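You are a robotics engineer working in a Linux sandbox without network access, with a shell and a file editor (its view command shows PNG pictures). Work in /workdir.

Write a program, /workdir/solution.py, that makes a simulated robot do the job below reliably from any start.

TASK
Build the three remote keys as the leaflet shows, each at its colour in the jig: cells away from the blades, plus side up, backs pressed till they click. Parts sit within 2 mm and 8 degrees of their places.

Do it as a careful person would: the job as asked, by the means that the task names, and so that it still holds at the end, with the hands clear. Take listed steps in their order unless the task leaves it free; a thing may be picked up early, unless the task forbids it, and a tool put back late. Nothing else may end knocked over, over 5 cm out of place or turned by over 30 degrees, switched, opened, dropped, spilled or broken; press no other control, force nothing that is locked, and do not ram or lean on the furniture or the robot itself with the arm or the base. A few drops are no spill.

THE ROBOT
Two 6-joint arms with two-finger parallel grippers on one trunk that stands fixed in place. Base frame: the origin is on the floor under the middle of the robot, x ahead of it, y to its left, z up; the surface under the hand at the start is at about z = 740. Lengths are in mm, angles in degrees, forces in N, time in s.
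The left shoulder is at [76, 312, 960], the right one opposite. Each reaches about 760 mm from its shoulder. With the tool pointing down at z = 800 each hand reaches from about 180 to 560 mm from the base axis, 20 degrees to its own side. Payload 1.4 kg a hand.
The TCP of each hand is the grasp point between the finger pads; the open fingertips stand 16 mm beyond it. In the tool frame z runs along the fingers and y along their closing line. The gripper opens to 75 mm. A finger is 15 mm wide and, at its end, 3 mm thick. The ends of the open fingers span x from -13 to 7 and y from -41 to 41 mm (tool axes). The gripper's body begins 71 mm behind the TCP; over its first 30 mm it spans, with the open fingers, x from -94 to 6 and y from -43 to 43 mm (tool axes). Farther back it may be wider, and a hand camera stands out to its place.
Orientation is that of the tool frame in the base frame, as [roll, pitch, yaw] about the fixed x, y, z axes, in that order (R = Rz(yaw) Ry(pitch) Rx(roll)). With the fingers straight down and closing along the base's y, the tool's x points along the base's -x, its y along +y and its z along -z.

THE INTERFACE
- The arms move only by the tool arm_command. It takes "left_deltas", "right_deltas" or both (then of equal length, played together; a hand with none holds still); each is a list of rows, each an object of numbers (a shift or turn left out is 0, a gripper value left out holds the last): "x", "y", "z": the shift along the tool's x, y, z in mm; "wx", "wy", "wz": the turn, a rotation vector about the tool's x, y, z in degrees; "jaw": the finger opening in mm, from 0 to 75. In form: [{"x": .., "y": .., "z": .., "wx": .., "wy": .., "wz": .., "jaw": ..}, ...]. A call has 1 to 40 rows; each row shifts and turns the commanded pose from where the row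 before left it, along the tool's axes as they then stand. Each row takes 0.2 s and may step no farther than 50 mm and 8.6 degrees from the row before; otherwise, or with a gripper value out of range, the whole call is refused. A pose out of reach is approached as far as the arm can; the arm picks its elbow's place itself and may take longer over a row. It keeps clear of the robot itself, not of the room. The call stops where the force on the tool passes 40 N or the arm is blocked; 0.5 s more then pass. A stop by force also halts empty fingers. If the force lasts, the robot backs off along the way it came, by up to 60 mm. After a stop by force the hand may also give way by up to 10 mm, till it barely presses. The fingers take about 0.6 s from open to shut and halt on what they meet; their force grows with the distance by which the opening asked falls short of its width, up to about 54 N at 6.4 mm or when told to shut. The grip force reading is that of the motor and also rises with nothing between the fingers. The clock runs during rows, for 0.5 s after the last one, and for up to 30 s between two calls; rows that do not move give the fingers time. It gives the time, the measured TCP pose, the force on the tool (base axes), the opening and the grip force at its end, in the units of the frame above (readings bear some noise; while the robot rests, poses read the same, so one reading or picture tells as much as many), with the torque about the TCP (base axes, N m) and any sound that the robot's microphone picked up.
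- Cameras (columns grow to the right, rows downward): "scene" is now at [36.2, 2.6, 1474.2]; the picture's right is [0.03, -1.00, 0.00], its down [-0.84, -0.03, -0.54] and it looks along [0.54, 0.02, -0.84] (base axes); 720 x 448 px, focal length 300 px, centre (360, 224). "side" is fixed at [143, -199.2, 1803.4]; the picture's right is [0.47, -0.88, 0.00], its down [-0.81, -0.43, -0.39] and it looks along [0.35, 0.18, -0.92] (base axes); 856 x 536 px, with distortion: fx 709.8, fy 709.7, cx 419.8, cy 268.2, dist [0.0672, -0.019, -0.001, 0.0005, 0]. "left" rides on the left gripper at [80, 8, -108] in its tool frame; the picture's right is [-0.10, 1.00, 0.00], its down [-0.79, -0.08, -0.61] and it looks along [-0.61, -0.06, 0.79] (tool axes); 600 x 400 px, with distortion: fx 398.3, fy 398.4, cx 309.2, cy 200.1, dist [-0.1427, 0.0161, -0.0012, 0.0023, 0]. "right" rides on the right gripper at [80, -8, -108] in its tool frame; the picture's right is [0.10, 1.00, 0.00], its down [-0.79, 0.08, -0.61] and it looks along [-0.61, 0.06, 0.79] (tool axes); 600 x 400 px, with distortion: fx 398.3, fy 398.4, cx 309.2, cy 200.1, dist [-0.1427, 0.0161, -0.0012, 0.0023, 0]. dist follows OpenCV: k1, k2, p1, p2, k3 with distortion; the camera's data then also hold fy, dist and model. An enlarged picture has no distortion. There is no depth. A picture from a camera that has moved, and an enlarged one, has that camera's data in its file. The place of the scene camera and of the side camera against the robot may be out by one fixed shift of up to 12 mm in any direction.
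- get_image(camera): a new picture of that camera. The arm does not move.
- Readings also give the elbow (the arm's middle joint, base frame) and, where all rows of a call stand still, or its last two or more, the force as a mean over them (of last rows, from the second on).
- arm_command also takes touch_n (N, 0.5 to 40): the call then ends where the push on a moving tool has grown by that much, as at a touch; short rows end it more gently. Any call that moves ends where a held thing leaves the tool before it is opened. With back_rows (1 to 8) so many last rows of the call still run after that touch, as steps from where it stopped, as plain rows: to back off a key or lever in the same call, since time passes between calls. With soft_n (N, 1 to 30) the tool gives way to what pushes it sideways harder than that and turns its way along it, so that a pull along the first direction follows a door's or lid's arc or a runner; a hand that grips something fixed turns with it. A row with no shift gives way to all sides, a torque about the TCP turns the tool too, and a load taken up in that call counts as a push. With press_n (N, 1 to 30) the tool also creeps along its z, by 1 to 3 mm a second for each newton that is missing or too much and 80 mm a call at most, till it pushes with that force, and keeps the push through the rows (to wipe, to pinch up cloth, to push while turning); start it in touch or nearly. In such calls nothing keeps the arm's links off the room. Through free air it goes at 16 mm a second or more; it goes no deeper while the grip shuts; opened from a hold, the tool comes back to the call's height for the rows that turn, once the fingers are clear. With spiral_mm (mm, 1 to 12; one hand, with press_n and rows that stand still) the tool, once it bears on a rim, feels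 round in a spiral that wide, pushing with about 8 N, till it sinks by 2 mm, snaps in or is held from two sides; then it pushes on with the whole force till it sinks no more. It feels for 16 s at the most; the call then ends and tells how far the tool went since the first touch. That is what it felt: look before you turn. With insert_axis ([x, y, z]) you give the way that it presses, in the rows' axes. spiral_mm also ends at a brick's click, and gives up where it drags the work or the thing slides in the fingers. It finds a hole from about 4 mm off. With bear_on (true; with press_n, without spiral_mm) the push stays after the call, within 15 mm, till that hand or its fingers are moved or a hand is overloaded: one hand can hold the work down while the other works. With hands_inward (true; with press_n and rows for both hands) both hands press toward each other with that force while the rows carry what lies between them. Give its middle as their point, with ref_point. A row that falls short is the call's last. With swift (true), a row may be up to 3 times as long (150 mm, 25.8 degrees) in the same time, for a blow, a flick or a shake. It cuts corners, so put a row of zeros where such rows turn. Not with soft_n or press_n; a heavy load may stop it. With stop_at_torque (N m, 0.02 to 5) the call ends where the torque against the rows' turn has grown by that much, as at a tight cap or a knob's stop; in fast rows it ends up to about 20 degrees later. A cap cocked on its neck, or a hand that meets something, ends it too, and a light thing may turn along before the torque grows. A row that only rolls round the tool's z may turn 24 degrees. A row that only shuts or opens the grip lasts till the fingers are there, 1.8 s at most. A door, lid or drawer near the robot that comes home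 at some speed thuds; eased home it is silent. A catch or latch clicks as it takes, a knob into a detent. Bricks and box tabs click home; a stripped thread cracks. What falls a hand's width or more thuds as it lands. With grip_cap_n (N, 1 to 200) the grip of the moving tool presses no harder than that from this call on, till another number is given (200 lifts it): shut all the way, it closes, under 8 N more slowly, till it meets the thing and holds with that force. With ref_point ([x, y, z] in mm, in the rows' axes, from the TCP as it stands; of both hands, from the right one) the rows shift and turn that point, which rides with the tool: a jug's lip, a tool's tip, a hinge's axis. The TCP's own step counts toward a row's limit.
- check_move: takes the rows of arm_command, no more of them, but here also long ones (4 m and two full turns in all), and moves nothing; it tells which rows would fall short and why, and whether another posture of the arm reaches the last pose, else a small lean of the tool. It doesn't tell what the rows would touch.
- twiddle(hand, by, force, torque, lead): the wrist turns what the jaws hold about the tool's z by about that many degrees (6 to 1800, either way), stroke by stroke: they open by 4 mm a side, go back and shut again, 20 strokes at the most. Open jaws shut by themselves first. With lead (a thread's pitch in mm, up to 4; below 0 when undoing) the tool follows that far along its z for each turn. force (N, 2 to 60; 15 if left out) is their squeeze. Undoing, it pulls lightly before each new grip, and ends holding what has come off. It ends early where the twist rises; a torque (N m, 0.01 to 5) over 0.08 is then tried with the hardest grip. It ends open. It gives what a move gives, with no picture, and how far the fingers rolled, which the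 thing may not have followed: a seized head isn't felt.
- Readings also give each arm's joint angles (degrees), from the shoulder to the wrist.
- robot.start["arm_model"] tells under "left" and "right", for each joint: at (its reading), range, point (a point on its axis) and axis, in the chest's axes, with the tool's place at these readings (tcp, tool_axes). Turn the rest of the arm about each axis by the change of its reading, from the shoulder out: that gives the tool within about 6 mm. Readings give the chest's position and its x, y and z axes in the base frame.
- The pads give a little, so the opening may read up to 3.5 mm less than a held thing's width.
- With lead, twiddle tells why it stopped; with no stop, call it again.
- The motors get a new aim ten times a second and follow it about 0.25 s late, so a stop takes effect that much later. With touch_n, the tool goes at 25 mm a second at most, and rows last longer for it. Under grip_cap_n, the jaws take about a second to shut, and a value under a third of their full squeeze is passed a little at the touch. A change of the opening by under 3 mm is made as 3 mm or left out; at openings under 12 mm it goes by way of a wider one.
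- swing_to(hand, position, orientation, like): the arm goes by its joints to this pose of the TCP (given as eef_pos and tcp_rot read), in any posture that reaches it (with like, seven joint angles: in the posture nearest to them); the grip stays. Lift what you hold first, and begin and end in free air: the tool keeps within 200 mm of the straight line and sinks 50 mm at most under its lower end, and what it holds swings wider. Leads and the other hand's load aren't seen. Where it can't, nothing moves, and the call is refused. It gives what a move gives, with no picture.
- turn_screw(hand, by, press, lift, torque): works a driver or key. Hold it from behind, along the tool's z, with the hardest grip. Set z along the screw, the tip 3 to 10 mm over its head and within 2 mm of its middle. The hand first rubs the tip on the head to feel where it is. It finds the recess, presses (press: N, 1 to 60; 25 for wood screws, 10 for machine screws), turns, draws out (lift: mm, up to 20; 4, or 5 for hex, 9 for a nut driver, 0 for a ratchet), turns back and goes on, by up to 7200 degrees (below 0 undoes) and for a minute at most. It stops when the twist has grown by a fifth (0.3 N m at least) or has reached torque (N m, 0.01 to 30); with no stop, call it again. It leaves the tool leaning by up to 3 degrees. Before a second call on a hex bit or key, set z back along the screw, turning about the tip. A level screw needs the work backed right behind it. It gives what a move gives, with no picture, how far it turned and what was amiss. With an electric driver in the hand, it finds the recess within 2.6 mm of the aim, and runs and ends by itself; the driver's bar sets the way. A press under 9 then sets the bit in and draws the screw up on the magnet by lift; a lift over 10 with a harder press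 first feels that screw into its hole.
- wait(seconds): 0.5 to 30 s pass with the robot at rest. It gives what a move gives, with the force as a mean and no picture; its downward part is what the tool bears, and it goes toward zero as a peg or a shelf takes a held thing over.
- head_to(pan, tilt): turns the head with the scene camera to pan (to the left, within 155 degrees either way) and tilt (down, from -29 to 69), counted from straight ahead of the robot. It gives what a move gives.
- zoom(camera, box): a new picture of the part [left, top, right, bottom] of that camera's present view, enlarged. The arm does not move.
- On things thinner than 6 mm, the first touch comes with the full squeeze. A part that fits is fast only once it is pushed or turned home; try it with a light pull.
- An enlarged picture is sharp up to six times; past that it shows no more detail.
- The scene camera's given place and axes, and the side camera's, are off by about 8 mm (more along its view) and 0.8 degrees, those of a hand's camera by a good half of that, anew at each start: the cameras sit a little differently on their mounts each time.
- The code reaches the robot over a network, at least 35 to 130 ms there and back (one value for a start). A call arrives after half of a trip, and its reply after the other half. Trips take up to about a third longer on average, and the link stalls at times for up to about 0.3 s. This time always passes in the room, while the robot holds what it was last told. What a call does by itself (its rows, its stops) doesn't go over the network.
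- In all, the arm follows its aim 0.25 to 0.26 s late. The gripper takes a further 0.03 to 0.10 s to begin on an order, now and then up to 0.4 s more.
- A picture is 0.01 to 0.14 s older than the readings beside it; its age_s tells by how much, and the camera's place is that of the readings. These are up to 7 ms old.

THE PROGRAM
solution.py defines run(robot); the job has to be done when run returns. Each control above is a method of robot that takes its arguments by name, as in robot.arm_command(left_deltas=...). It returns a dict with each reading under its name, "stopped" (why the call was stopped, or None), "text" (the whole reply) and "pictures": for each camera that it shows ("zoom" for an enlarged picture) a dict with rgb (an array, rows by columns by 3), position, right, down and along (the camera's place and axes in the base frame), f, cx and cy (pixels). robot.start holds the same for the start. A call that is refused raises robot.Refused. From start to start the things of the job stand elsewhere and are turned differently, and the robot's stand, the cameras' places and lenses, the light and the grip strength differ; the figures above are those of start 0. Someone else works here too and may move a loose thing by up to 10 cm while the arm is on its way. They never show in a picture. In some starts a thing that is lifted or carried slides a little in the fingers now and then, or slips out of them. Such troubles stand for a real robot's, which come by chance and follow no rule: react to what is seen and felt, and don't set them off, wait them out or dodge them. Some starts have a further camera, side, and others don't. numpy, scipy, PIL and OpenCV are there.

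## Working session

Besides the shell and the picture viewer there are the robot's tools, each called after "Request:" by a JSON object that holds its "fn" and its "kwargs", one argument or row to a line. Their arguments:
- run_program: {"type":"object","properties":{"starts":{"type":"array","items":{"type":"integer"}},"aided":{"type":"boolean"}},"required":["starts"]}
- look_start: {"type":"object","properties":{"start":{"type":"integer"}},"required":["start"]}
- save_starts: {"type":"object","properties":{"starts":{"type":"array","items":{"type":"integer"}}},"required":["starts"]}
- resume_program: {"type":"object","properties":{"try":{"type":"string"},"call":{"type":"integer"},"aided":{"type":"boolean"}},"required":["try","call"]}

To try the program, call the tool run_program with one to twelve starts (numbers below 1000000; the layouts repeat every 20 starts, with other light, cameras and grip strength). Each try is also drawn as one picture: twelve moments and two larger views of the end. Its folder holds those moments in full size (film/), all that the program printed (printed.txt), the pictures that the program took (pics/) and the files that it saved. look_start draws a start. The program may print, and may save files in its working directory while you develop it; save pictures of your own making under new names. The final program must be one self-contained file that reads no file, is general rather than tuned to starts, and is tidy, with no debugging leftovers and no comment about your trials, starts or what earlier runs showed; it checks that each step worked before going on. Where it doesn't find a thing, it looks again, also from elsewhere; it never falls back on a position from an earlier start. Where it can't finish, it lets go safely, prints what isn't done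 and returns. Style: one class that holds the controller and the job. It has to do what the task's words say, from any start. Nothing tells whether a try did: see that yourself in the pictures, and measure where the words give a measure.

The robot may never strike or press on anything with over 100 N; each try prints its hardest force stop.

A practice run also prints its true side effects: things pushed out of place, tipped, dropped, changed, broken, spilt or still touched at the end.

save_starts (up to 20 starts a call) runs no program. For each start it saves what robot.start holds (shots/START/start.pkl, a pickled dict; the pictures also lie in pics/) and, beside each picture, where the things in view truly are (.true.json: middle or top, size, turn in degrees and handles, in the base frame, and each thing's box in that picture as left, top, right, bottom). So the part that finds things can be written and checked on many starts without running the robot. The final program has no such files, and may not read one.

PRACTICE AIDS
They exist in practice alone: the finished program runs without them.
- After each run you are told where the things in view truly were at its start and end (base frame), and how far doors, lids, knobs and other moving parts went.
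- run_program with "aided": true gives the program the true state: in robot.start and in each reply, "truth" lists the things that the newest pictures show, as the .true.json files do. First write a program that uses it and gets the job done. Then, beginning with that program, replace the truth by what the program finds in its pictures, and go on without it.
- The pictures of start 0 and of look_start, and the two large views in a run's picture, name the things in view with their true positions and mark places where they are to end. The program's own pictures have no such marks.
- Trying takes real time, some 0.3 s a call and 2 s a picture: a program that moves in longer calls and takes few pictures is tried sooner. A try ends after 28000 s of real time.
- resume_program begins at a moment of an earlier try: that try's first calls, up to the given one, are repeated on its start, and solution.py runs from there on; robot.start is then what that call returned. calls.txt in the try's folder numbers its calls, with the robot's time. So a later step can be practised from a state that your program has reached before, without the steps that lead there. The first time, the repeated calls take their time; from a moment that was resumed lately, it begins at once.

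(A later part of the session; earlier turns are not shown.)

```bash
cd /workdir; wc -l src/*.py; cat src/g_plan.py
```

```text
   103 src/a_geometry.py
   219 src/b_models.py
   275 src/c_vision.py
   370 src/d_see.py
   176 src/e_arm.py
   150 src/f_move.py
    72 src/g_plan.py
   477 src/h_job.py
     3 src/z_run.py
  1845 total
    # ------------------------------------------------------------ choosing a grasp

    def strain(self, arm, tool):
        """How awkward a pose and the way down to it are for the arm; infinite if out of reach."""
        joints = [self.solve(arm, tool)]
        joints.append(None if joints[0] is None else self.solve(arm, above(frame(z=10) @ tool)))
        if joints[1] is None:
            return np.inf
        elbow = min(q[2] for q in joints)
        room = min(np.minimum(q - JOINT_RANGE[:, 0], JOINT_RANGE[:, 1] - q).min() for q in joints)
        at_trunk = any(q[0] > 71.5 or norm((forward(arm.hand, q) @ CAMERA)[:2]) < 215 for q in joints)
        if elbow < 30 or room < 8 or at_trunk:
            return np.inf
        return (180 - slope(tool) + 0.1 * abs(joints[0][5]) + max(65 - elbow, 0) ** 2 / 30 + max(20 - room, 0))

    def crowding(self, tool, opening, skip=None):
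        """How near the hand comes to anything but what is right under it; infinite if it would run into it."""
        points = [(x, sign * (opening / 2 + y), z) for z, rear, thickness in FINGER_ROOM
                  for x in np.linspace(rear, 5.8, 4) for y in (0, thickness) for sign in (1, -1)]
        points += [(x, y, z) for x, z, side in HAND_ROOM for y in range(-side, side + 1, 4)]
        points = apply(tool, np.array(points))
        gap = min([points[:, 2].min() + 2.5 - TABLE]
                  + [-depth_inside(thing, points + [0, 0, 2.5 * (thing.shape.size != PLUS_UP.size)]).max()
                     for thing in self.things() if thing is not skip])
        return np.inf if gap < 0.3 else 15 * max(2.3 - gap, 0)

    def grasps(self, part, cramped):
        """Ways to grip the part, and whether it can then go on to its seat (if upside down: be turned over)."""
        lean, small = slope(part.pose), part.kind == "cell"
        room = 4 if cramped else 5 if part.kind == "board" else 9
        tilts = [*np.arange(-5 * round(lean / 5) - 5, 48 + lean, 5)]
        if overturned(part) and (inv(self.jig.pose) @ part.pose)[0, 3] < -95:
            tilts.append(TURNING_TILT)
        grips = GRIPS["overturned board" if part.kind == "board" and overturned(part) else part.kind]
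        for x, top, depth, width, turns, direct in grips:
            depth = (depth + 2 * (small and lean > 15)) * (0.6 if cramped > 1 else 1)
            direct = direct and (part.spread is FLAT or not small)
            for turn, tilt in product(turns, tilts):
                if lean < 72 and abs((part.pose @ frame(yaw=turn))[2, 1]) < (0.2 if small else 0.45):
                    along, angle = np.clip(tilt / 10, -2.5, 2.5), np.radians(abs(tilt))
                    bite = max((depth - (5.2 - abs(along)) * np.sin(angle)) / max(np.cos(angle), 0.7), 1.5)
                    pose = pointing_down(x, 0, top, turn, tilt) @ frame(-along, 0, bite - TIP[2])
                    turning = tilt == TURNING_TILT and (part.kind != "shell" or turn == 0)
                    yield SimpleNamespace(pose=pose, x=x, width=width, opening=min(max(width + room, 13), 75),
                                          direct=direct and (turning or not overturned(part)))

    def plan(self, part, seat, cramped=0):
        """The best arm and grasp for the part, and by what turn it goes on to its seat, if it can."""
        turns = {"cell": range(0, 360, 15), "back": (0, 180)}.get(part.kind, (0,))
        options = []
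        for grasp in self.grasps(part, cramped):
            tool = part.pose @ grasp.pose
            for arm in self.arms.values():
                if inverse(arm.hand, tool @ frame(z=-25)) is not None or inverse(arm.hand, tool) is not None:
                    cost = (self.strain(arm, tool) + 15 * (grasp.width > 60) + 40 * (grasp.width < 10)
                            + 20 * abs(tool[2, 1]) + 20 * sum(norm(offset(tool, miss)) < 25 for miss in self.misses))
                    options.append((cost, arm, grasp))
        best = np.inf, None, None, None
        for cost, arm, grasp in sorted(options, key=lambda option: option[0]):
            if cost < best[0]:
                cost += self.crowding(part.pose @ grasp.pose, grasp.opening, part)
            if cost < best[0]:
                ways = [(90, None)]
                if seat is not None and grasp.direct and overturned(part):
                    ways = [(0, 0)]
                elif seat is not None and grasp.direct and 180 - slope(grasp.pose) < FITTING_TILTS[part.kind]:
                    ways += [(1.5 * self.strain(arm, seat @ frame(yaw=turn) @ grasp.pose), turn) for turn in turns]
                extra, turn = min(ways, key=lambda way: way[0])
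                if cost + extra < best[0]:
                    best = cost + extra, arm, grasp, turn
        return self.plan(part, seat, cramped + 1) if best[1] is None and cramped < 2 else best
```

```bash
cd /workdir; cat src/h_job.py src/z_run.py
```

```text
    # ------------------------------------------------------------ handling the parts

    def pick(self, part, seat):
        """Picks the part up. Returns the arm, and the turn by which it can go straight to its seat."""
        if slope(part.pose) > 25:
            self.inspect(part)
        for _ in range(4):
            _, arm, grasp, turn = self.plan(part, seat)
            if arm is None or sum(norm(miss[:3, 3] - top_of(part)) < 35 for miss in self.misses) > 2:
                self.misses = []
                self.inspect(part)
                self.drag(part)
                continue
            self.travel(arm, above(frame(z=5) @ part.pose @ grasp.pose), max(grasp.opening, 45))
            before, form = part.pose, part.shape
            view = self.look(arm, part)
            if part.kind == "cell" and slope(part.pose) < 25:
                part.shape = self.upper_side(arm, view, part)
            if part.shape is not form:
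                part.spread = FREE
                self.look(arm, part)
            elif norm(offset(before, part.pose)) < 12:
                break
        else:
            raise RuntimeError(f"a {part.kind} can't be gripped where it lies")
        self.misses.append(part.pose @ grasp.pose)  # a grasp counts as a miss till the part is lifted
        self.glide(arm, [frame(z=15) @ part.pose @ grasp.pose], 10, grasp.opening)
        self.look(arm, part)
        side = min((grasp.opening - grasp.width) / 4, 1.2)
        self.servo(arm, frame(z=8) @ part.pose @ grasp.pose, [1.5, 1.5, 2, 2, 2, 2])
        self.look(arm, part)
        if norm(offset(before, part.pose)) > 20:
            raise RuntimeError(f"a {part.kind} has moved")
        for slack in (1, 1.3, 1.6):
            if not self.servo(arm, part.pose @ grasp.pose, slack * np.array([side, side, 0.6, 1.2, 2, 2]), calls=12):
                break
            self.look(arm, part)
        tool, arm.width = self.tool(arm), grasp.width
        self.set_jaw(arm, grasp.width - (5.5 if part.kind == "board" else 3.5))
        if not -2.5 < self.reading[arm.hand + "_opening"] - grasp.width < 1.5:
            part.spread = FREE
            self.set_jaw(arm, grasp.opening + 3)
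            raise RuntimeError(f"the fingers have missed a {part.kind}")
        middle = inv(tool) @ part.pose @ [grasp.x, 0, 0, 1]
        arm.part, arm.hold = part, frame(y=-middle[1]) @ inv(tool) @ part.pose
        self.rise(arm)
        self.look(arm)
        self.misses.pop()
        return arm, turn

    def bring(self, arm, colour, place, tolerance, rounds, calls):
        """Moves the held part to that place against its seat, till a new picture finds it there."""
        for i in range(rounds):
            goal = self.seat_of(arm.part.kind, colour) @ place @ inv(arm.hold)
            if not self.servo(arm, goal, (1 + 0.15 * i) * np.array(tolerance), arm.hold[:, 3], calls):
                break
            self.look(arm, colour=colour)

    def tuck_in(self, arm, colour, turn):
        """Dips one corner of the held part into its seat, and draws it against the walls there."""
        m, shallow = MIRROR[arm.hand], arm.part.kind == "back"
        lean, gap = (0.9, 0.3) if shallow else (1.3, 0.9)
        slant = frame(roll=2 * lean * m, pitch=-lean) @ frame(yaw=turn)
        self.bring(arm, colour, frame(gap, gap * m, MOUTH + 3.5) @ slant, [0.8, 0.8, 1.5, 1, 0.7, 0.6], 4, 12)
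        self.bring(arm, colour, frame(gap, gap * m, MOUTH) @ slant, [1.5, 1.5, 1.3, 2, 2, 2], 1, 3)
        seat, point = self.seat_of(arm.part.kind, colour), arm.hold[:, 3]
        corner, place = seat @ frame(-1.8, -1.8 * m, 1.2), inv(seat) @ self.tool(arm) @ point
        for pull in np.arange(0.5, 3, 0.4):
            self.push(arm, seat[:3, :3] @ [-pull, -m * pull, -3], point, corner @ slant @ inv(arm.hold))
            before, place = place, inv(seat) @ self.tool(arm) @ point
            short, still = max(place[0], m * place[1]), norm(place - before) < 0.4
            if (still and pull > 1.5 and short < 0) if shallow else place[2] < 2 and (still or short < -0.5):
                break
        self.log("tucked %.1f" % pull, fm(place[:3]))  #D
        if shallow:
            self.push(arm, seat[:3, :3] @ [-1, -m, -5], point, corner @ frame(yaw=turn) @ inv(arm.hold))

    def press(self, arm, point):
        """Presses a back down, harder and harder till it clicks, and then right home."""
        force = 8
        while force <= (22 if self.clicked else self.hardest_push):
            self.push(arm, [0, 0, -force], point)
            self.log("pressed" if self.clicked and "snap" in str(self.reading.get("heard")) else "push", force, fm(self.reading[arm.hand + "_ft_force"]))  #D
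            force += 6 if self.clicked else 3

    def snap_on(self, arm, colour, turn):
        """Sets the held back on its shell and presses it home. Without a click, the cell is to be checked anew."""
        self.clicked = False
        self.tuck_in(arm, colour, turn)
        self.set_jaw(arm, arm.width - 8)
        self.press(arm, arm.hold[:, 3])
        self.push(arm, [0, 0, -2], arm.hold[:, 3])
        self.look(arm)
        if not self.clicked:
            self.hardest_push = min(self.hardest_push + 3, 32)
            del self.built[colour]["cell"]
            raise RuntimeError(f"the {colour} back doesn't click")

    def let_go(self, arm, gap):
        part, arm.part = arm.part, None
        part.pose, part.spread = self.tool(arm) @ arm.hold, FREE
        self.set_jaw(arm, arm.width + gap)
        if self.reading[arm.hand + "_opening"] < arm.width + 0.3:
            self.set_jaw(arm, arm.width + gap + 3)
        self.rise(arm)

    def free_places(self, part):
        """Places on the table in front of the jig where no other part lies."""
        taken = [other.last if other.pose is None else top_of(other) for other in self.parts if other is not part]
        places = [(self.jig.pose @ [-160 if part.kind == "shell" else -135, y - self.jig.pose[1, 3], 0, 1])[:2]
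                  for y in range(-150, 151, 50)]
        rooms = [min([95] + [norm(place - spot[:2]) for spot in taken if spot is not None]) for place in places]
        return [place for place, room in zip(places, rooms) if room == max(rooms)]

    def turn_over(self, arm):
        """Stands the held part on edge and lets it go on the move; a second pass tips a cell that still stands."""
        part, best = arm.part, (np.inf, None)
        radius = (sum(part.shape.size[:2]) - arm.width) / 2
        for place in self.free_places(part):
            for yaw in (-90, -60, 60, 90):
                ends = [frame(*place, TABLE + 4 + 1.1 * radius, yaw=yaw) @ pointing_down(way, 0, 0, 0, 42 + radius / 2)
                        @ frame(z=-TIP[2]) for way in (35 + radius, -50)]
                cost = sum(self.strain(arm, end) + self.crowding(end, 30, part) for end in ends) + 0.1 * abs(place[1])
                best = min(best, (cost, place, ends), key=lambda option: option[0])
        if best[1] is None:
            raise RuntimeError(f"there is no place to turn a {part.kind} over")
        _, place, (start, end) = best
        self.travel(arm, above(start, CARRY_HEIGHT + radius - 10))
        self.look(arm)
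        self.servo(arm, start, [6, 6, 2, 3, 3, 5], calls=6)
        arm.part, part.shape, part.pose, part.last = None, part.faces[0], None, np.r_[place, TABLE + part.shape.size[3]]
        if part.kind == "cell":
            self.glide(arm, [end], 25, arm.width + 12, 2)
            self.travel(arm, above(start), 6)
            self.servo(arm, frame(z=-2) @ start, [3, 3, 2, 3, 3, 5], calls=6)
            self.glide(arm, [frame(z=-2) @ end], 12)
        else:
            self.send(arm, [arm.aim + self.reach(arm, end) - self.joints(arm)], arm.width + 12, 2)
        if not self.search(part, False):
            raise RuntimeError(f"a {part.kind} was lost in turning it over")

    def set_down(self, arm, seat):
        """Lays the held part flat on a free place in front of the jig, to be gripped anew."""
        part, options = arm.part, []
        handy = -60 * MIRROR[arm.hand] if overturned(part) else heading(seat)
        for x, y in self.free_places(part):
            for turn in range(-180, 180, 15):
                wrong = {"cell": 0, "back": 90 - abs(abs(turn) - 90)}.get(part.kind, abs(turn))
                flat = frame(x, y, TABLE, yaw=handy + turn) @ inv(arm.hold)
                for lean in range(-48, 49, 12):
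                    tool = flat @ frame(z=16, pitch=lean) @ frame(z=-16)
                    options.append((0.3 * wrong + 2 * abs(lean) + 0.1 * abs(y - 0.5 * seat[1, 3]), tool))
        best = np.inf, None
        for cost, tool in sorted(options, key=lambda option: option[0]):
            cost += 0.5 * self.strain(arm, tool) if cost < best[0] else 0
            cost += self.crowding(frame(z=5) @ tool, arm.width, part) if cost < best[0] else 0
            best = min(best, (cost, tool), key=lambda option: option[0])
        if best[1] is None:
            raise RuntimeError("there is no place to set a part down")
        goal = best[1] @ arm.hold
        self.travel(arm, above(frame(z=10) @ best[1]))
        for height, tolerance in ((12, [4, 4, 3, 3, 3, 4]), (0, [4, 4, 0.8, 1.5, 1.5, 4])):
            self.look(arm)
            tool = goal @ inv(arm.hold)
            self.servo(arm, frame(z=TABLE + height - lowest(arm, tool)) @ tool, tolerance, arm.hold[:, 3], 6)
        self.let_go(arm, 8)
        part.pose = frame(*part.pose[:2, 3], TABLE, yaw=heading(part.pose))
        self.inspect(part)

    def seat_of(self, kind, colour):
        """The pose that a part has in the finished key."""
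        built = self.built[colour]
        if kind == "shell":
            return self.nests[colour]
        if kind == "cell":
            return built["board"].pose @ frame(HOLDER_X, 0, BOARD_TOP)
        return built["shell"].pose @ frame(z=SHELL_FLOOR if kind == "board" else SHELL_RIM - BACK_LIP)

    def fetch(self, part, colour):
        """Gets the part into a hand that can take it to its seat, and takes it above that.

        Fingers that reach below a back's edge would catch the shell, so such a back is gripped anew.
        """
        for tries in range(5):
            seat = self.seat_of(part.kind, colour)
            arm, turn = self.pick(part, seat)
            overhang = BACK_LIP - fingertips(inv(arm.hold), arm.width)[:, 2].min()
            if turn is None or (part.kind == "back" and overhang > 0.4 + 0.4 * tries):
                self.set_down(arm, seat)
            elif overturned(part):
                self.turn_over(arm)
            else:
                self.travel(arm, above(frame(z=10) @ seat @ frame(yaw=turn) @ inv(arm.hold), CARRY_HEIGHT + 5))
                return arm, turn
        raise RuntimeError(f"no grasp takes a {part.kind} to its place")

    def check_seat(self, arm, colour):
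        """Makes sure that what the held part goes into is still there."""
        view = self.look(arm, colour=colour)
        base = self.built[colour].get("board" if arm.part.kind == "cell" else "shell")
        if base and is_gone(view, base, view.others):
            self.lose(base)
            raise RuntimeError(f"the {base.kind} of the {colour} key has left its place")

    def insert(self, arm, colour, turn):
        """Puts the held part into its seat and lets it go."""
        part = arm.part
        self.check_seat(arm, colour)
        self.glide(arm, [self.seat_of(part.kind, colour) @ frame(z=MOUTH + 10, yaw=turn) @ inv(arm.hold)], 10)
        self.look(arm, colour=colour)
        if part.kind == "cell":
            self.bring(arm, colour, frame(z=MOUTH + 2.9, yaw=turn), [0.35, 0.35, 1.3, 4, 4, 10], 5, 10)
        elif part.kind == "back":
            self.snap_on(arm, colour, turn)
        else:
            self.tuck_in(arm, colour, turn)
            self.push(arm, [0, 0, -0.5], arm.hold[:, 3])
        self.let_go(arm, RELEASE_GAPS[part.kind])

    def misfit(self, part, colour):
        """Shift and turn of a part against its seat."""
        step = inv(self.seat_of(part.kind, colour)) @ part.pose
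        period = {"cell": 0.001, "back": 180}.get(part.kind, 360)
        return np.r_[step[:3, 3], (heading(step) + period / 2) % period - period / 2]

    def at_seat(self, part, colour):
        return not overturned(part) and np.all(abs(self.misfit(part, colour)) < 6)

    def view_from(self, arm, place, turn=0.0):
        """Takes the open hand to where its camera looks down on a place, turned aside by that angle."""
        for backs in ((10, 45), (90,)):
            poses = [above(pointing_down(*place[:2], JIG_TOP, bearing(arm.hand, place), tilt) @ frame(yaw=-turn)
                           @ frame(back), CARRY_HEIGHT + 5 + 0.6 * tilt * abs(np.sin(np.radians(turn))))
                     for tilt in range(0, 50, 8) for back in backs]
            pose = min(poses, key=lambda pose: self.strain(arm, pose))
            if self.strain(arm, pose) < np.inf:
                self.travel(arm, pose, 75)
                return

    def inspect(self, part):
        """Looks at a loose part from near by; at a steep one from the side that its face is turned to."""
        arm = self.nearest_arm(top_of(part))
        x, y, _, _ = frame(yaw=-bearing(arm.hand, top_of(part))) @ part.pose[:, 2]
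        self.view_from(arm, top_of(part), np.clip(np.degrees(np.arctan2(-y, 0.3 - x)), -75, 75))
        self.look(arm, part)

    def seated(self, arm, part, colour, lean):
        """Looks for a part at its seat, and tells whether it lies in it, leaning no more than that."""
        self.view_from(arm, self.seat_of(part.kind, colour)[:3, 3])
        part.spread = FREE
        view = self.look(arm, colour=colour)
        seat, others = self.seat_of(part.kind, colour), [other for other in view.others if other is not part]
        flat, free = SimpleNamespace(**vars(part)), SimpleNamespace(**vars(part))
        draws = self.rng.normal(size=(4000, 6))
        share = match(view, flat, others, seat @ twist(draws[:300] * SEATED), SEATED, 2, 2)
        free_share = match(view, free, others, seat @ frame(z=1.5) @ twist(draws * ASKEW), ASKEW, 2, 4)
        self.log("SEATED?", part.kind, fm([*self.misfit(free, colour), slope(free.pose)]), "flat", fm(self.misfit(flat, colour)[[0, 1, 3]]), "%.2f %.2f" % (share, free_share))  #D
        margin = 0.1 if part.kind == "board" else 0.35
        level = share > free_share - (margin if slope(free.pose) < lean else 0.02)
        sits = level and share > GOOD_MATCH and np.all(abs(self.misfit(flat, colour)) < [LEEWAY[part.kind]] * 3 + [3])
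        if sits or free_share > GOOD_MATCH:
            part.pose, part.spread = (flat.pose, FLAT) if sits else (free.pose, SEEN)
        else:
            view = self.look(arm, part)
        if part.kind == "cell" and slope(part.pose) < 25:
            part.shape = self.upper_side(arm, view, part)
        if part.kind == "shell" and blade_vote(view, part, others) < -12:
            part.pose = part.pose @ frame(yaw=180)
        return sits and self.at_seat(part, colour)

    def touch_pose(self, arm, spot):
        """The easiest pose in which the shut fingers rest on a spot. Rolled aside, they reach farther."""
        m, way = MIRROR[arm.hand], bearing(arm.hand, spot)
        plain, rolled = frame(-5.2, 0, -TIP[2]), frame(yaw=80 * m) @ frame(-5.2, 2.7 * m, -TIP[2])
        for grip, tilts in ((plain, np.linspace(8, 42, 9)), (rolled, (36, 39, 42)), (rolled, (45, 48))):
            pose = min((pointing_down(*spot[:3], way, tilt) @ grip for tilt in tilts),
                       key=lambda pose: self.strain(arm, pose))
            if self.strain(arm, pose) < np.inf:
                break
        return pose

    def touch(self, arm, spot):
        """Sets the shut fingers lightly on a spot, and returns their point of touch."""
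        tool = self.touch_pose(arm, spot)
        point = inv(tool) @ spot
        self.travel(arm, above(frame(z=10) @ tool), 0)
        self.glide(arm, [frame(z=14) @ tool], 10)
        self.look(arm)
        self.servo(arm, frame(z=3) @ tool, [1.2, 1.2, 1.2, 3, 3, 5], point, 12)
        self.push(arm, [0, 0, -1], point, tool)
        self.push(arm, [0, 0, -4], point)
        return point

    def rub(self, arm, point, way):
        """Draws the touching fingers that way, pulling harder while they stick."""
        along, start, pull = way / norm(way), self.tool(arm), 1.0
        gone = 0
        while gone < norm(way) and pull < 5:
            goal = frame(*along * (gone + np.clip((norm(way) - gone) / 3, 1, 6))) @ start
            self.push(arm, pull * along - [0, 0, 4], point, goal)
            before, gone = gone, ((self.tool(arm) - start) @ point)[:3] @ along
            pull += 0.4 * (gone < before + 1)

    def drag(self, part):
        """Slides a part that can't be gripped where it lies toward a place where it can."""
        pose, rim, options = part.pose, rim_of(part, 2.5), []
        others = [thing for thing in self.things() if thing is not part]
        overlap = max(max(depth_inside(other, apply(pose, rim)).max() for other in others), 0)
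        for angle in range(0, 360, 45):
            for distance in (12, 25, 38, 50):
                way = (frame(yaw=angle) @ frame(distance))[:3, 3]
                part.pose = frame(*way) @ pose
                if any(depth_inside(other, apply(part.pose, rim)).max() > overlap + 0.5 for other in others):
                    break
                options.append((min(self.plan(part, None)[0], 500 + abs(part.pose[0, 3] - 380)) + 0.3 * distance, way))
        part.pose = pose
        way = min(options, key=lambda option: option[0], default=(0, np.array([-10, 0, 0])))[1]
        ahead = np.clip(way @ pose[:3, :2], [-20, -6], [20, 6]) * (part.kind == "back")
        spot = pose @ frame(*ahead) @ [*part.shape.touch, 1]
        arm = self.nearest_arm(spot)
        try:
            point = self.touch(arm, spot)
        finally:
            self.lose(part)
            self.phantoms.append((part.kind, part.last))
        self.rub(arm, point, way)
        self.push(arm, [0, 0, 0])
        part.last = part.last + way
        if not self.search(part, False):
            raise RuntimeError(f"a {part.kind} was lost in dragging")

    def nudge(self, arm, part, colour, astray, force):
        """Rubs a part that has stuck on the rim of its seat toward that seat, and presses it down."""
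        gap = (self.seat_of(part.kind, colour) - part.pose)[:2, 3]
        way = np.r_[gap + 10 * part.pose[:2, 2], 0] + 1e-6
        point = self.touch(arm, part.pose @ [*part.shape.touch, 1])
        if astray:
            self.rub(arm, point, way / norm(way) * (norm(gap) + (1 if part.kind == "cell" else 4)))
        self.push(arm, [0, 0, -force], point)
        if colour in self.closed and not self.clicked:
            self.press(arm, point)
        self.log("rubbed", fm((inv(self.seat_of(part.kind, colour)) @ self.tool(arm) @ point)[:3]))  #D
        self.push(arm, [0, 0, 0])

    def nearest_arm(self, place):
        return self.arms["left" if place[1] > 0 else "right"]

    def prepare(self):
        self.note(self.robot.head_to(pan=0, tilt=57))
        self.survey()
        for arm in self.arms.values():
            self.calibrate(arm)

    def loose_parts(self):
        placed = [id(part) for key in self.built.values() for part in key.values()]
        return [part for part in self.parts if id(part) not in placed]

    def choose(self, kind, colour):
        """The loose part for this seat that is there already, or easiest to take there."""
        fitting = [part for part in self.loose_parts()
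                   if part.kind == kind and (kind in ("board", "cell") or part.tint == colour)]
        for part in fitting:
            if part.pose is None:
                self.search(part, all(other.pose is None for other in fitting))
        known, seat = [part for part in fitting if part.pose is not None], self.seat_of(kind, colour)
        if not known:
            self.phantoms = []
            raise RuntimeError(f"a {kind} is nowhere to be seen")
        return min(known, key=lambda part: 0 if self.at_seat(part, colour) else self.plan(part, seat)[0])

    def search(self, part, everywhere):
        """Looks for a part with the hands' cameras, where it is likely and then all over, till it is seen twice."""
        last, tray = part.last, self.fixtures[1 if part.kind in ("shell", "cell") else 2]
        likely = (tray.pose @ [60, 0, 0, 1] if last is None else last)[:2]
        views = [((fixture.pose @ [x, 0, 0, 1])[:2], 0) for x in (60, -60, 160) for fixture in self.fixtures]
        views += [((self.jig.pose @ [0, 130 * side, 0, 1])[:2], -60 * side) for side in (1, -1)]
        views.sort(key=lambda view: norm(view[0] - likely))
        for place, turn in [(likely, turn) for turn in (0, 50, -50)] + views * everywhere:
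            arm = self.nearest_arm(place)
            self.view_from(arm, place, turn + self.rng.uniform(-15, 15))
            view = self.look(arm)
            if self.find(view, part, view.others) and self.attempt(self.inspect, part):
                return True
            part.pose, part.last = None, last
        return False

    def clear_way(self, part, colour):
        """Moves other loose parts off the part's seat, and from where the fingers go beside it."""
        points = np.vstack([part.shape.edges[:, :3], np.array(outline(50, 56, 0, 3, "white"))[:, :3]])
        points = np.vstack([apply(self.seat_of(part.kind, colour) @ frame(z=z), points) for z in (0, 3, 6)])
        for other in self.loose_parts():
            if other is not part and other.pose is not None and depth_inside(other, points).max() > -2.5:
                arm, _ = self.pick(other, None)
                self.set_down(arm, self.jig.pose @ frame(y=-400 * MIRROR[arm.hand]))

    def settle(self, arm, part, colour):
        """Works on a part at its seat till it is seen to lie in it. A cell is pressed in any case."""
        small = part.kind == "cell"
        for nudges in range(5):
            lean = 4.5 + 0.7 * nudges if small else 90 if colour in self.closed else 1.5
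            sits = self.seated(arm, part, colour, lean)
            if sits and (nudges or not small):
                self.built[colour][part.kind] = part
                return True
            if nudges == 4 or not self.at_seat(part, colour):
                return False
            self.nudge(arm, part, colour, not sits, 11 + 4 * nudges if small else 6)

    def fit_part(self, kind, colour):
        """Puts a part of this kind into the key. Once the back has clicked, the key counts as one shell."""
        part = self.choose(kind, colour)
        if kind != "back" and self.at_seat(part, colour) and self.settle(self.nearest_arm(top_of(part)), part, colour):
            return
        self.clear_way(part, colour)
        arm, turn = self.fetch(part, colour)
        self.insert(arm, colour, turn)
        if kind == "back":
            if not self.clicked:
                raise RuntimeError(f"the {colour} back has come off again")
            key, self.built[colour] = self.built[colour], {}
            self.parts = [other for other in self.parts if id(other) not in map(id, (key["board"], key["cell"], part))]
            self.closed.add(colour)
            part = key["shell"]
            part.shape = key_shape(colour)
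            part.faces = part.shape, part.faces[1]
        if not self.settle(arm, part, colour):
            raise RuntimeError(f"the {part.kind} of the {colour} key doesn't go home")

    def recover(self):
        """Gets the hands empty after a step went wrong, and looks where everything is."""
        for arm in self.arms.values():
            if arm.part and not self.holds(arm):
                self.lose(arm.part)
                arm.part.last[2] = JIG_TOP + SHELL_RIM
                arm.part = None
            if arm.part:
                self.set_down(arm, self.jig.pose)
        self.survey()

    def withdraw(self, arm):
        """Lays down what the hand still holds, right where it is, and takes the hand clear."""
        if arm.part:
            drop = lowest(arm, self.tool(arm)) - self.ground(*arm.part.pose[:2, 3]) - 3
            self.attempt(self.glide, arm, [frame(z=-drop) @ self.tool(arm)], 3)
            self.let_go(arm, 8)
        self.park(arm)

    def open_steps(self):
        return [(kind, colour) for kind in ORDER for colour in COLOURS
                if kind not in self.built[colour] and (kind == "shell" or colour not in self.closed)]

    def attempt(self, action, *arguments):
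        """Runs an action, and tells whether it went through."""
        try:
            action(*arguments)
        except (RuntimeError, ValueError, self.robot.Refused) as trouble:
            print(f"{action.__name__}: {trouble}")
            return False
        return True

    def build(self):
        failures, given_up = dict.fromkeys(self.open_steps(), 0), set()
        ready = any(self.attempt(self.prepare) for _ in range(3))
        while ready and (steps := [step for step in self.open_steps() if step[1] not in given_up]):
            kind, colour = min(steps, key=lambda step: (ORDER.index(step[0]), failures[step] // 2))
            if not self.attempt(self.fit_part, kind, colour):
                failures[kind, colour] += 1
                if failures[kind, colour] == PATIENCE:
                    given_up.add(colour)
                ready = any(self.attempt(self.recover) for _ in range(PATIENCE))
            elif kind not in dict(self.open_steps()):
                self.attempt(self.survey)
        for arm in self.arms.values():
            self.attempt(self.withdraw, arm)
        for kind, colour in self.open_steps():
            print(f"not done: the {kind} of the {colour} key")


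def run(robot):
    KeyBuilder(robot).build()
```

```bash
cd /workdir; cat src/a_geometry.py src/e_arm.py src/f_move.py
```

```text
"""Builds three remote keys in their jig: shells, boards, cells, then backs pressed till they click.

Everything is located by fitting edge models of the parts to the pictures. The head camera gives the
layout; the hand cameras give the exact places, the hold on a part, and the error of the arm's own
readings. Units are mm, degrees and N; poses are 4x4 matrices.
"""
from itertools import chain, product
from types import SimpleNamespace

import cv2
import numpy as np
from numpy.linalg import inv, norm
from scipy.spatial import ConvexHull
from scipy.spatial.transform import Rotation

# ---------------------------------------------------------------- poses and the arm

MIRROR = {"right": 1, "left": -1}
JOINT_RANGE = np.array([[-148, 173], [-88, 118], [2, 175], [-88, 88], [2, 178], [-118, 118]])


def frame(x=0.0, y=0.0, z=0.0, roll=0.0, pitch=0.0, yaw=0.0):
    angles = np.radians([roll, pitch, yaw])
    (cr, cp, cy), (sr, sp, sy) = np.cos(angles), np.sin(angles)
    return np.array([[cy * cp, cy * sp * sr - sy * cr, cy * sp * cr + sy * sr, x],
                     [sy * cp, sy * sp * sr + cy * cr, sy * sp * cr - cy * sr, y],
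                     [-sp, cp * sr, cp * cr, z],
                     [0, 0, 0, 1]])


def twist(vector):
    """Pose (or poses) from a shift and a rotation vector."""
    vector = np.asarray(vector, float)
    pose = np.tile(np.eye(4), vector.shape[:-1] + (1, 1))
    pose[..., :3, :3] = Rotation.from_rotvec(vector[..., 3:], degrees=True).as_matrix()
    pose[..., :3, 3] = vector[..., :3]
    return pose


def offset(a, b):
    """Shift and rotation vector that lead from pose a to pose b, in the axes of a."""
    step = inv(a) @ b
    return np.r_[step[:3, 3], Rotation.from_matrix(step[:3, :3]).as_rotvec(degrees=True)]


def apply(pose, points):
    return points @ np.swapaxes(pose[..., :3, :3], -1, -2) + pose[..., None, :3, 3]


def heading(pose):
    return np.degrees(np.arctan2(pose[1, 0] - pose[0, 1], pose[0, 0] + pose[1, 1]))


def slope(pose):
    return np.degrees(np.arccos(np.clip(pose[2, 2], -1, 1)))


def forward(hand, q):
    """Pose of the TCP at the six joint angles q."""
    m = MIRROR[hand]
    return (frame(60, -300 * m, 960, yaw=m * q[0]) @ frame(20, pitch=q[1]) @ frame(z=264, pitch=q[2])
            @ frame(-60, 0, 245, pitch=q[3]) @ frame(z=74, roll=m * q[4])
            @ frame(roll=-90 * m, pitch=q[5]) @ frame(44, 0, 166.3))


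def inverse(hand, pose):
    """Joint angles for a pose of the TCP, or None where it is out of reach."""
    m = MIRROR[hand]
    wrist = (pose @ [-44, 0, -166.3, 1])[:3] - [60, -300 * m, 960]
    swing = np.degrees(np.arctan2(wrist[1], wrist[0]))
    local = frame(yaw=-swing) @ pose
    pitch = np.degrees(np.arctan2(local[0, 2], local[2, 2])) % 360
    side = np.degrees(np.arccos(np.clip(m * local[1, 2], -1, 1)))
    rest = frame(roll=m * side, pitch=pitch).T @ local @ frame(roll=90 * m)
    out = norm(wrist[:2]) - 20 - 74 * np.sin(np.radians(pitch))
    up = wrist[2] - 74 * np.cos(np.radians(pitch))
    upper, lower = 264, np.hypot(60, 245)
    cosine = (out ** 2 + up ** 2 - upper ** 2 - lower ** 2) / (2 * upper * lower)
    if abs(cosine) > 0.997:
        return None
    bend = np.arccos(cosine)
    shoulder = np.degrees(np.arctan2(out, up) - np.arctan2(lower * np.sin(bend), upper + lower * cosine))
    elbow = np.degrees(bend + np.arctan2(60, 245))
    q = np.array([m * swing, shoulder, elbow, pitch - shoulder - elbow, side,
                  np.degrees(np.arctan2(rest[0, 2], rest[0, 0]))])
    return q if np.all((q > JOINT_RANGE[:, 0] + 2) & (q < JOINT_RANGE[:, 1] - 2)) else None


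def jacobian(hand, q):
    """Shift and turn of the tool, in its own axes, for one degree of each joint."""
    pose = forward(hand, q)
    return np.array([offset(pose, forward(hand, q + 0.01 * e)) / 0.01 for e in np.eye(6)]).T


def bearing(hand, place):
    return np.degrees(np.arctan2(place[1] + 300 * MIRROR[hand], place[0] - 60))


def pointing_down(x, y, z, yaw=0.0, tilt=0.0):
    """A tool pose; with a tilt the fingers lean forward, about their closing line."""
    return frame(x, y, z, pitch=180 - tilt, yaw=yaw)


    # ------------------------------------------------------------ where a hand truly is

    def new_arm(self, hand):
        """An arm's state. Its bias tells how the true pose differs from the one that is read."""
        motors = self.motors(hand)
        return SimpleNamespace(hand=hand, aim=motors, motors=motors, slack=np.zeros(6), lag=JOINT_LAG.copy(),
                               jaw=self.reading[hand + "_opening"], mount=None, part=None, hold=None, width=0,
                               bias=np.zeros(len(BIAS_SIZES)), doubt=np.diag(BIAS_SIZES ** 2), looked_at=None)

    def motors(self, hand):
        """The angles that the motors read, made finer by the reading of the TCP."""
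        q = np.delete(self.reading[hand + "_joint angles"], 2).astype(float)
        pose = forward(hand, q)
        rates = pose[:3, :3] @ jacobian(hand, q)[:3]
        miss = self.reading[hand + "_eef_pos"] - pose[:3, 3]
        return q + rates.T @ np.linalg.solve(rates @ rates.T + 4 * np.eye(3), miss)

    def listen(self, reply):
        """Keeps track of whether a back has last snapped on or popped off."""
        heard = str(reply.get("heard"))
        if "snap" in heard or "pop" in heard:
            self.clicked = heard.rfind("snap") > heard.rfind("pop")

    def note(self, reply):
        """Takes in the readings of a move."""
        self.reading = reply
        self.listen(reply)
        for arm in self.arms.values():
            motors = self.motors(arm.hand)
            arm.slack, arm.motors = np.clip(arm.slack + motors - arm.motors, -JOINT_PLAY, JOINT_PLAY), motors

    def joints(self, arm):
        """The angles of the links, which trail their motors."""
        return arm.motors - arm.slack - JOINT_FLEX * (arm.aim - arm.motors)

    def tool(self, arm, q=None, bias=None):
        """The true pose of the fingers at joint angles q (by default those of now)."""
        q = self.joints(arm) if q is None else q
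        zero, stand, wrist, play, sag = np.split(arm.bias if bias is None else bias, [6, 12, 18, 24])
        droop = np.r_[0, sag * np.sin(np.radians(np.cumsum(q[1:4]))), 0, 0]
        return (frame(500, 0, TABLE) @ twist(stand) @ frame(-500, 0, -TABLE)
                @ forward(arm.hand, q + zero + droop) @ twist(wrist + play))

    def gripper(self, arm, pose):
        return SimpleNamespace(shape=gripper_shape(max(self.reading[arm.hand + "_opening"], 0)), pose=pose)

    def find_fingers(self, arm, picture):
        """Measures where the hand's camera sits against the fingers."""
        read = frame(*self.reading[arm.hand + "_eef_pos"], *self.reading[arm.hand + "_tcp_rot"])
        view = make_view(picture, inv(read) @ camera_pose(picture), self.gains[arm.hand])
        fingers = self.gripper(arm, None)
        draws = twist(self.rng.normal(size=(12000, 6)) * [8, 7, 8, 0, 0, 0])
        if match(view, fingers, [], draws, np.array([8, 8, 8, 0.2, 0.2, 0.2]), 2) > 0.7:
            arm.mount = inv(fingers.pose) @ view.camera

    def locate_hand(self, arm, picture):
        """Fits the hand's camera to the things that it shows, and learns the arm's bias from that."""
        q = self.joints(arm)
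        if arm.looked_at is not None:
            keep = np.ones(len(BIAS_SIZES))
            keep[18:24] = 0.9 * np.exp(-norm(q - arm.looked_at) / 40)
            arm.bias = arm.bias * keep
            arm.doubt = arm.doubt * np.outer(keep, keep) + np.diag(BIAS_SIZES ** 2 * (1 - keep ** 2))
        arm.looked_at = q
        tool = self.tool(arm, q)
        rates = np.array([offset(tool, self.tool(arm, q, arm.bias + 0.01 * e)) / 0.01
                          for e in np.eye(len(BIAS_SIZES))]).T
        doubt = rates @ arm.doubt @ rates.T
        spread = np.linalg.cholesky(doubt)
        view = make_view(picture, tool @ arm.mount, self.gains[arm.hand])
        around = [thing for thing in self.things() if thing is not arm.part]

        def blockers():
            now = view.camera @ inv(arm.mount)
            held = [SimpleNamespace(shape=arm.part.shape, pose=now @ arm.hold)] if arm.part else []
            return [self.gripper(arm, now)] + held

        def attempt(start):
            view.camera = start @ arm.mount
            copies = [SimpleNamespace(**vars(thing)) for thing in around]
            marks = [copy for copy, edges in zip(copies, seen) if len(edges) > 8]
            others = copies + blockers()
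            information = refine(view, marks, [mark.spread / 4 for mark in marks], others, start, spread,
                                 (8, 5, 3, 2, 2))
            shares, counts = np.array([agreement(view, mark, others) for mark in marks]).T
            return shares @ counts, counts.sum(), information, view.camera

        seen = [seen_edges(view, thing, around + blockers()) if thing.spread is not FREE else [] for thing in around]
        view.located = False
        if max(map(len, seen)) < 20:
            return view
        tries = [attempt(tool)]
        if tries[0][0] < 0.7 * tries[0][1]:
            edges = np.vstack([np.c_[apply(thing.pose, e[:, :3]), e[:, 3:6] @ thing.pose[:3, :3].T, e[:, 6:9],
                                     0 * e[:, 9], e[:, 10]] for thing, e in zip(around, seen) if len(e)])
            draws = np.zeros((1, 6))
            for scale, level in ((1.3, 8), (0.3, 4)):
                draws = np.resize(draws, (6000, 6)) + scale * self.rng.normal(size=(6000, 6)) @ spread.T
                draws = draws[best_guesses(view, edges, inv(tool @ twist(draws) @ arm.mount), level, 4, 150)]
            tries += [attempt(tool @ twist(draw)) for draw in draws]
        hits, count, information, camera = max(tries, key=lambda result: result[0])
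        view.located = hits > max(0.4 * count, 20)
        view.share = hits / max(count, 1), count, len(tries)  #D
        if view.located:
            gain = arm.doubt @ rates.T
            for _ in range(3):
                arm.bias = arm.bias + gain @ np.linalg.solve(doubt, offset(self.tool(arm, q), camera @ inv(arm.mount)))
            arm.doubt = arm.doubt - gain @ information @ inv(np.eye(6) + doubt @ information) @ gain.T
        view.camera = self.tool(arm, q) @ arm.mount
        return view

    def look(self, arm, part=None, colour=None):
        """Takes a picture with the hand's camera: finds the hand, its hold, a loose part and a key in it."""
        reply = self.robot.get_image(camera=arm.hand)
        self.listen(reply)
        picture = reply["pictures"][arm.hand]
        if arm.part:
            self.check_hold(arm, picture)
        view = self.locate_hand(arm, picture)
        tool = self.tool(arm)
        if arm.part:
            arm.part.pose = tool @ arm.hold
        view.others = self.things() + [self.gripper(arm, tool)]
        if colour and view.located:
            self.follow(view, self.built[colour])
        if part and not self.track(view, part, (tool @ TIP)[2] < top_of(part)[2] + 8):
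            self.phantoms.append((part.kind, part.last))
            raise RuntimeError(f"a {part.kind} is not where it was")
        return view

    def upper_side(self, arm, view, cell):
        """Tells the cell's plus side from its blank minus side by the print, in an enlarged picture."""
        middle, half = project(view, apply(inv(view.camera), top_of(cell)))[0], view.size / 9
        middle = np.clip(middle, half, view.size - half)
        picture = self.robot.zoom(camera=arm.hand, box=np.r_[middle - half, middle + half].tolist())["pictures"]["zoom"]
        close = make_view(picture, view.camera, self.gains[arm.hand])
        self.log("INK %.3f o%.2f" % (ink(close, cell), openness(close, cell.pose)), [t["tilt"] for t in sorted(self.robot.truth or [], key=lambda t: norm(t["centre"] - cell.pose[:3, 3]) if "cell" in t["name"] else 1e9)[:1]]); self.zooms[self.robot.n] = picture, view.camera, self.gains[arm.hand], cell.pose  #D
        return PLUS_UP if ink(close, cell) > 0.05 else MINUS_UP

    def holds(self, arm):
        """Whether something keeps the fingers from shutting as far as they were told."""
        return self.reading[arm.hand + "_opening"] > arm.jaw + 1

    def check_hold(self, arm, picture):
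        """Measures how the part sits in the fingers, unless it is seen edge-on."""
        if not self.holds(arm):
            raise RuntimeError(f"a {arm.part.kind} has left the fingers")
        view, fingers = make_view(picture, arm.mount, self.gains[arm.hand]), [self.gripper(arm, np.eye(4))]
        small = arm.part.kind == "cell"
        if openness(view, arm.hold) < (0.3 if small else 0.1):
            return
        held = SimpleNamespace(shape=dim_shape(arm.part), pose=arm.hold)
        refine(view, [held], [HELD / 6], fingers, reaches=(3, 2, 2))
        share, arm.hold = agreement(view, held, fingers)[0], held.pose
        if share < 0.85:
            poses = arm.hold @ twist(self.rng.normal(size=(3000, 6)) * HELD * (2 if share < 0.5 else 0.7))
            spread, margin = (HELD / 2, 0.2) if small else (HELD, 0.06)
            if match(view, held, fingers, poses, spread, 2, 3) > max(share + margin, 0.45):
                arm.hold = held.pose
        held.pose = arm.hold; view.share = agreement(view, held, fingers)[0]; self.held_view = view, held, fingers  #D

    def calibrate(self, arm):
        """Shows the fingers to the hand's camera against the jig, and finds the hand for the first time."""
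        for x in (25, 5, 45, -15):
            spot = (self.jig.pose @ [x, -40 * MIRROR[arm.hand], 0, 1])[:3]
            poses = [pointing_down(*spot, bearing(arm.hand, spot), tilt) @ frame(95, 0, -135)
                     for tilt in (8, 15, 22, 28)]
            self.travel(arm, min(poses, key=lambda pose: self.strain(arm, pose)), 70)
            picture = self.robot.get_image(camera=arm.hand)["pictures"][arm.hand]
            self.find_fingers(arm, picture)
            view = None if arm.mount is None else self.locate_hand(arm, picture)
            if view and view.located:
                self.balance(arm.hand, view, [self.gripper(arm, self.tool(arm))])
                return
        raise RuntimeError(f"the {arm.hand} hand's camera can't be placed")

    # ------------------------------------------------------------ moving

    def solve(self, arm, goal):
        """Joint angles that put the fingers truly at the goal, or None."""
        q = inverse(arm.hand, goal @ frame(z=-25))
        q = inverse(arm.hand, goal) if q is None else q
        for _ in range(3):
            if q is not None:
                q = inverse(arm.hand, goal @ inv(self.tool(arm, q)) @ forward(arm.hand, q))
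        return q

    def reach(self, arm, goal):
        q = self.solve(arm, goal)
        if q is None or q[2] < 22:
            raise RuntimeError("a pose is out of reach")
        return q

    def send(self, arm, path, jaw=None, jaw_row=0):
        """Leads the arm's aim through the given joint angles, a row for each."""
        rows = []
        for q in path:
            q = arm.aim if q is None else np.clip(q, JOINT_RANGE[:, 0] + [1, 1, 17, 1, 1, 1], JOINT_RANGE[:, 1] - 1)
            step = offset(forward(arm.hand, arm.aim), forward(arm.hand, q))
            count = int(max(norm(step[:3]) / 45, norm(step[3:]) / 8)) + 1
            stages = [twist(step * i / count) for i in range(count + 1)]
            rows += [dict(zip(("x", "y", "z", "wx", "wy", "wz"), offset(a, b).round(6).tolist()))
                     for a, b in zip(stages, stages[1:])]
            arm.aim = q
        if jaw is not None:
            rows[jaw_row]["jaw"] = arm.jaw = float(np.clip(jaw, 0, 75))
        for first in range(0, len(rows), 40):
            self.note(self.robot.arm_command(**{arm.hand + "_deltas": rows[first:first + 40]}))
            if arm.part:
                arm.part.pose = self.tool(arm, arm.motors - arm.slack) @ arm.hold
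            reason = self.reading["stopped"]
            if reason or "out of reach" in self.reading["text"]:
                self.back_off(arm)
                raise RuntimeError(reason or "the arm has fallen short")

    def back_off(self, arm):
        """After a stop the arms' aims are unknown: lifts the hand into free air and sets them anew."""
        for _ in range(3):
            pose = forward(arm.hand, arm.motors)
            step = offset(pose, above(pose, (pose @ TIP)[2] + 40))[:3] / 5
            self.note(self.robot.arm_command(**{arm.hand + "_deltas": [dict(zip("xyz", step.tolist()))] * 5}))
            if all([self.reset_aim(each) for each in self.arms.values()]):
                return

    def reset_aim(self, arm):
        arm.aim = arm.motors
        pose = forward(arm.hand, arm.aim)
        angles = Rotation.from_matrix(pose[:3, :3]).as_euler("xyz", degrees=True)
        try:
            self.note(self.robot.swing_to(hand=arm.hand, position=pose[:3, 3].tolist(), orientation=angles.tolist()))
        except self.robot.Refused:
            return False
        return not self.reading["stopped"]

    def lead(self, arm, way):
        """How far beyond its goal each joint is aimed, to get there against its friction."""
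        return arm.lag.mean(0) + np.clip(way / JOINT_STEP, -1, 1) * (arm.lag[1] - arm.lag[0]) / 2

    def glide(self, arm, goals, pace=20, jaw=None, jaw_row=0):
        """Moves through the poses without dipping between them, at so many mm a row."""
        path, start = [], self.joints(arm)
        for goal in goals:
            end = self.reach(arm, goal)
            first, last = forward(arm.hand, start), forward(arm.hand, end)
            count = int(max(norm((last - first)[:3, 3]) / pace, abs(end - start).max() / 5)) + 1
            lead = self.lead(arm, end - start)
            for share in np.arange(1, count + 1) / count:
                q = start + share * (end - start)
                pose = forward(arm.hand, q)
                level = inverse(arm.hand, frame(z=first[2, 3] + share * (last - first)[2, 3] - pose[2, 3]) @ pose)
                path.append((q if level is None else level) + lead)
            start = end
        self.send(arm, path, jaw, jaw_row)

    def rise(self, arm):
        """Lifts the hand to the height at which it clears everything on the table."""
        tool = self.tool(arm)
        if (tool @ TIP)[2] < CARRY_HEIGHT - 8:
            stages = [frame(z=9) @ tool, above(frame(z=9) @ tool)]
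            self.glide(arm, [stage for stage in stages if self.solve(arm, stage) is not None]
                       or [above(tool @ frame(z=-30))], 6)

    def travel(self, arm, goal, jaw=None):
        for other in self.arms.values():
            if other is not arm:
                self.park(other)
        self.rise(arm)
        self.glide(arm, [goal], 20 if arm.part else 35, jaw)

    def park(self, arm):
        m = MIRROR[arm.hand]
        goal = pointing_down(250, -420 * m, 960, -30 * m)
        if norm(offset(self.tool(arm), goal)) > 40:
            self.rise(arm)
            self.glide(arm, [goal], 40)

    def set_jaw(self, arm, opening):
        self.send(arm, [None] * 3, opening)

    def servo(self, arm, goal, tolerance, point=TIP, calls=20):
        """Works the joints against their friction till a point of the tool is as it would be at the goal.

        The tolerance is given along and about the room's axes. Returns the number of moves made.
        """
        def error(pose):
            turn = Rotation.from_matrix(goal[:3, :3] @ pose[:3, :3].T).as_rotvec(degrees=True)
            return np.r_[((goal - pose) @ point)[:3], turn] / tolerance

        moved = np.ones(6, bool)
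        for call in range(calls):
            q, aim = self.joints(arm), arm.aim
            miss = error(self.tool(arm, q))
            if abs(miss).max() < 1:
                return call
            if abs(self.reach(arm, goal) - q).max() > 3 or norm(miss[:3] * tolerance[:3]) > 12:
                self.glide(arm, [goal], 6)
                continue
            rates = np.array([(miss - error(self.tool(arm, q + 0.01 * e))) / 0.01 for e in np.eye(6)]).T
            free = np.ones(6)
            for j in (1, 2, 4, 5, 3, 0):
                used = rates * free
                way = np.linalg.solve(used.T @ used + 0.01 * np.eye(6), used.T @ miss)
                free[j] = abs(way[j]) > JOINT_STEP[j] * self.rng.uniform(0.3, 0.7)
            sign = np.sign(way) * free
            lead = np.where(sign > 0, arm.lag[1], arm.lag[0]) + np.clip(way, -3, 3)
            lead = np.where(~moved & (sign * (aim - q - lead) > -0.1), aim - q + sign * 0.15, lead)
            middle, half = arm.lag.mean(0), np.maximum(arm.lag[1] - arm.lag[0], 0) / 2
            lead = np.where(free, lead, np.clip(aim - q, middle - 0.7 * half, middle + 0.7 * half))
            self.send(arm, [q + lead])
            now = self.joints(arm)
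            moved = sign * (now - q) > 0.4 * JOINT_STEP
            for j in np.flatnonzero(moved):
                side = int(sign[j] > 0)
                arm.lag[side, j] += 0.3 * np.clip(q[j] + lead[j] - now[j] - arm.lag[side, j], -0.5, 0.5)
            arm.lag = np.clip(arm.lag, JOINT_LAG - 0.6, JOINT_LAG + 0.6)
        return calls

    def push(self, arm, force, point=TIP, goal=None):
        """Leads the aim so far beyond a pose (by default that of now) that a point of the tool exerts this force."""
        q = self.joints(arm)
        tool = self.tool(arm, q)
        way = np.zeros(6) if goal is None else self.reach(arm, goal) - q
        levers = np.array([((self.tool(arm, q + 0.01 * e) - tool) @ point)[:3] for e in np.eye(6)]) / np.radians(10)
        aim = q + way + self.lead(arm, way) + np.degrees(levers @ force / JOINT_STIFFNESS)
        self.send(arm, np.linspace(arm.aim, aim, 4 + int(abs(aim - arm.aim).max() / 4))[1:])
```

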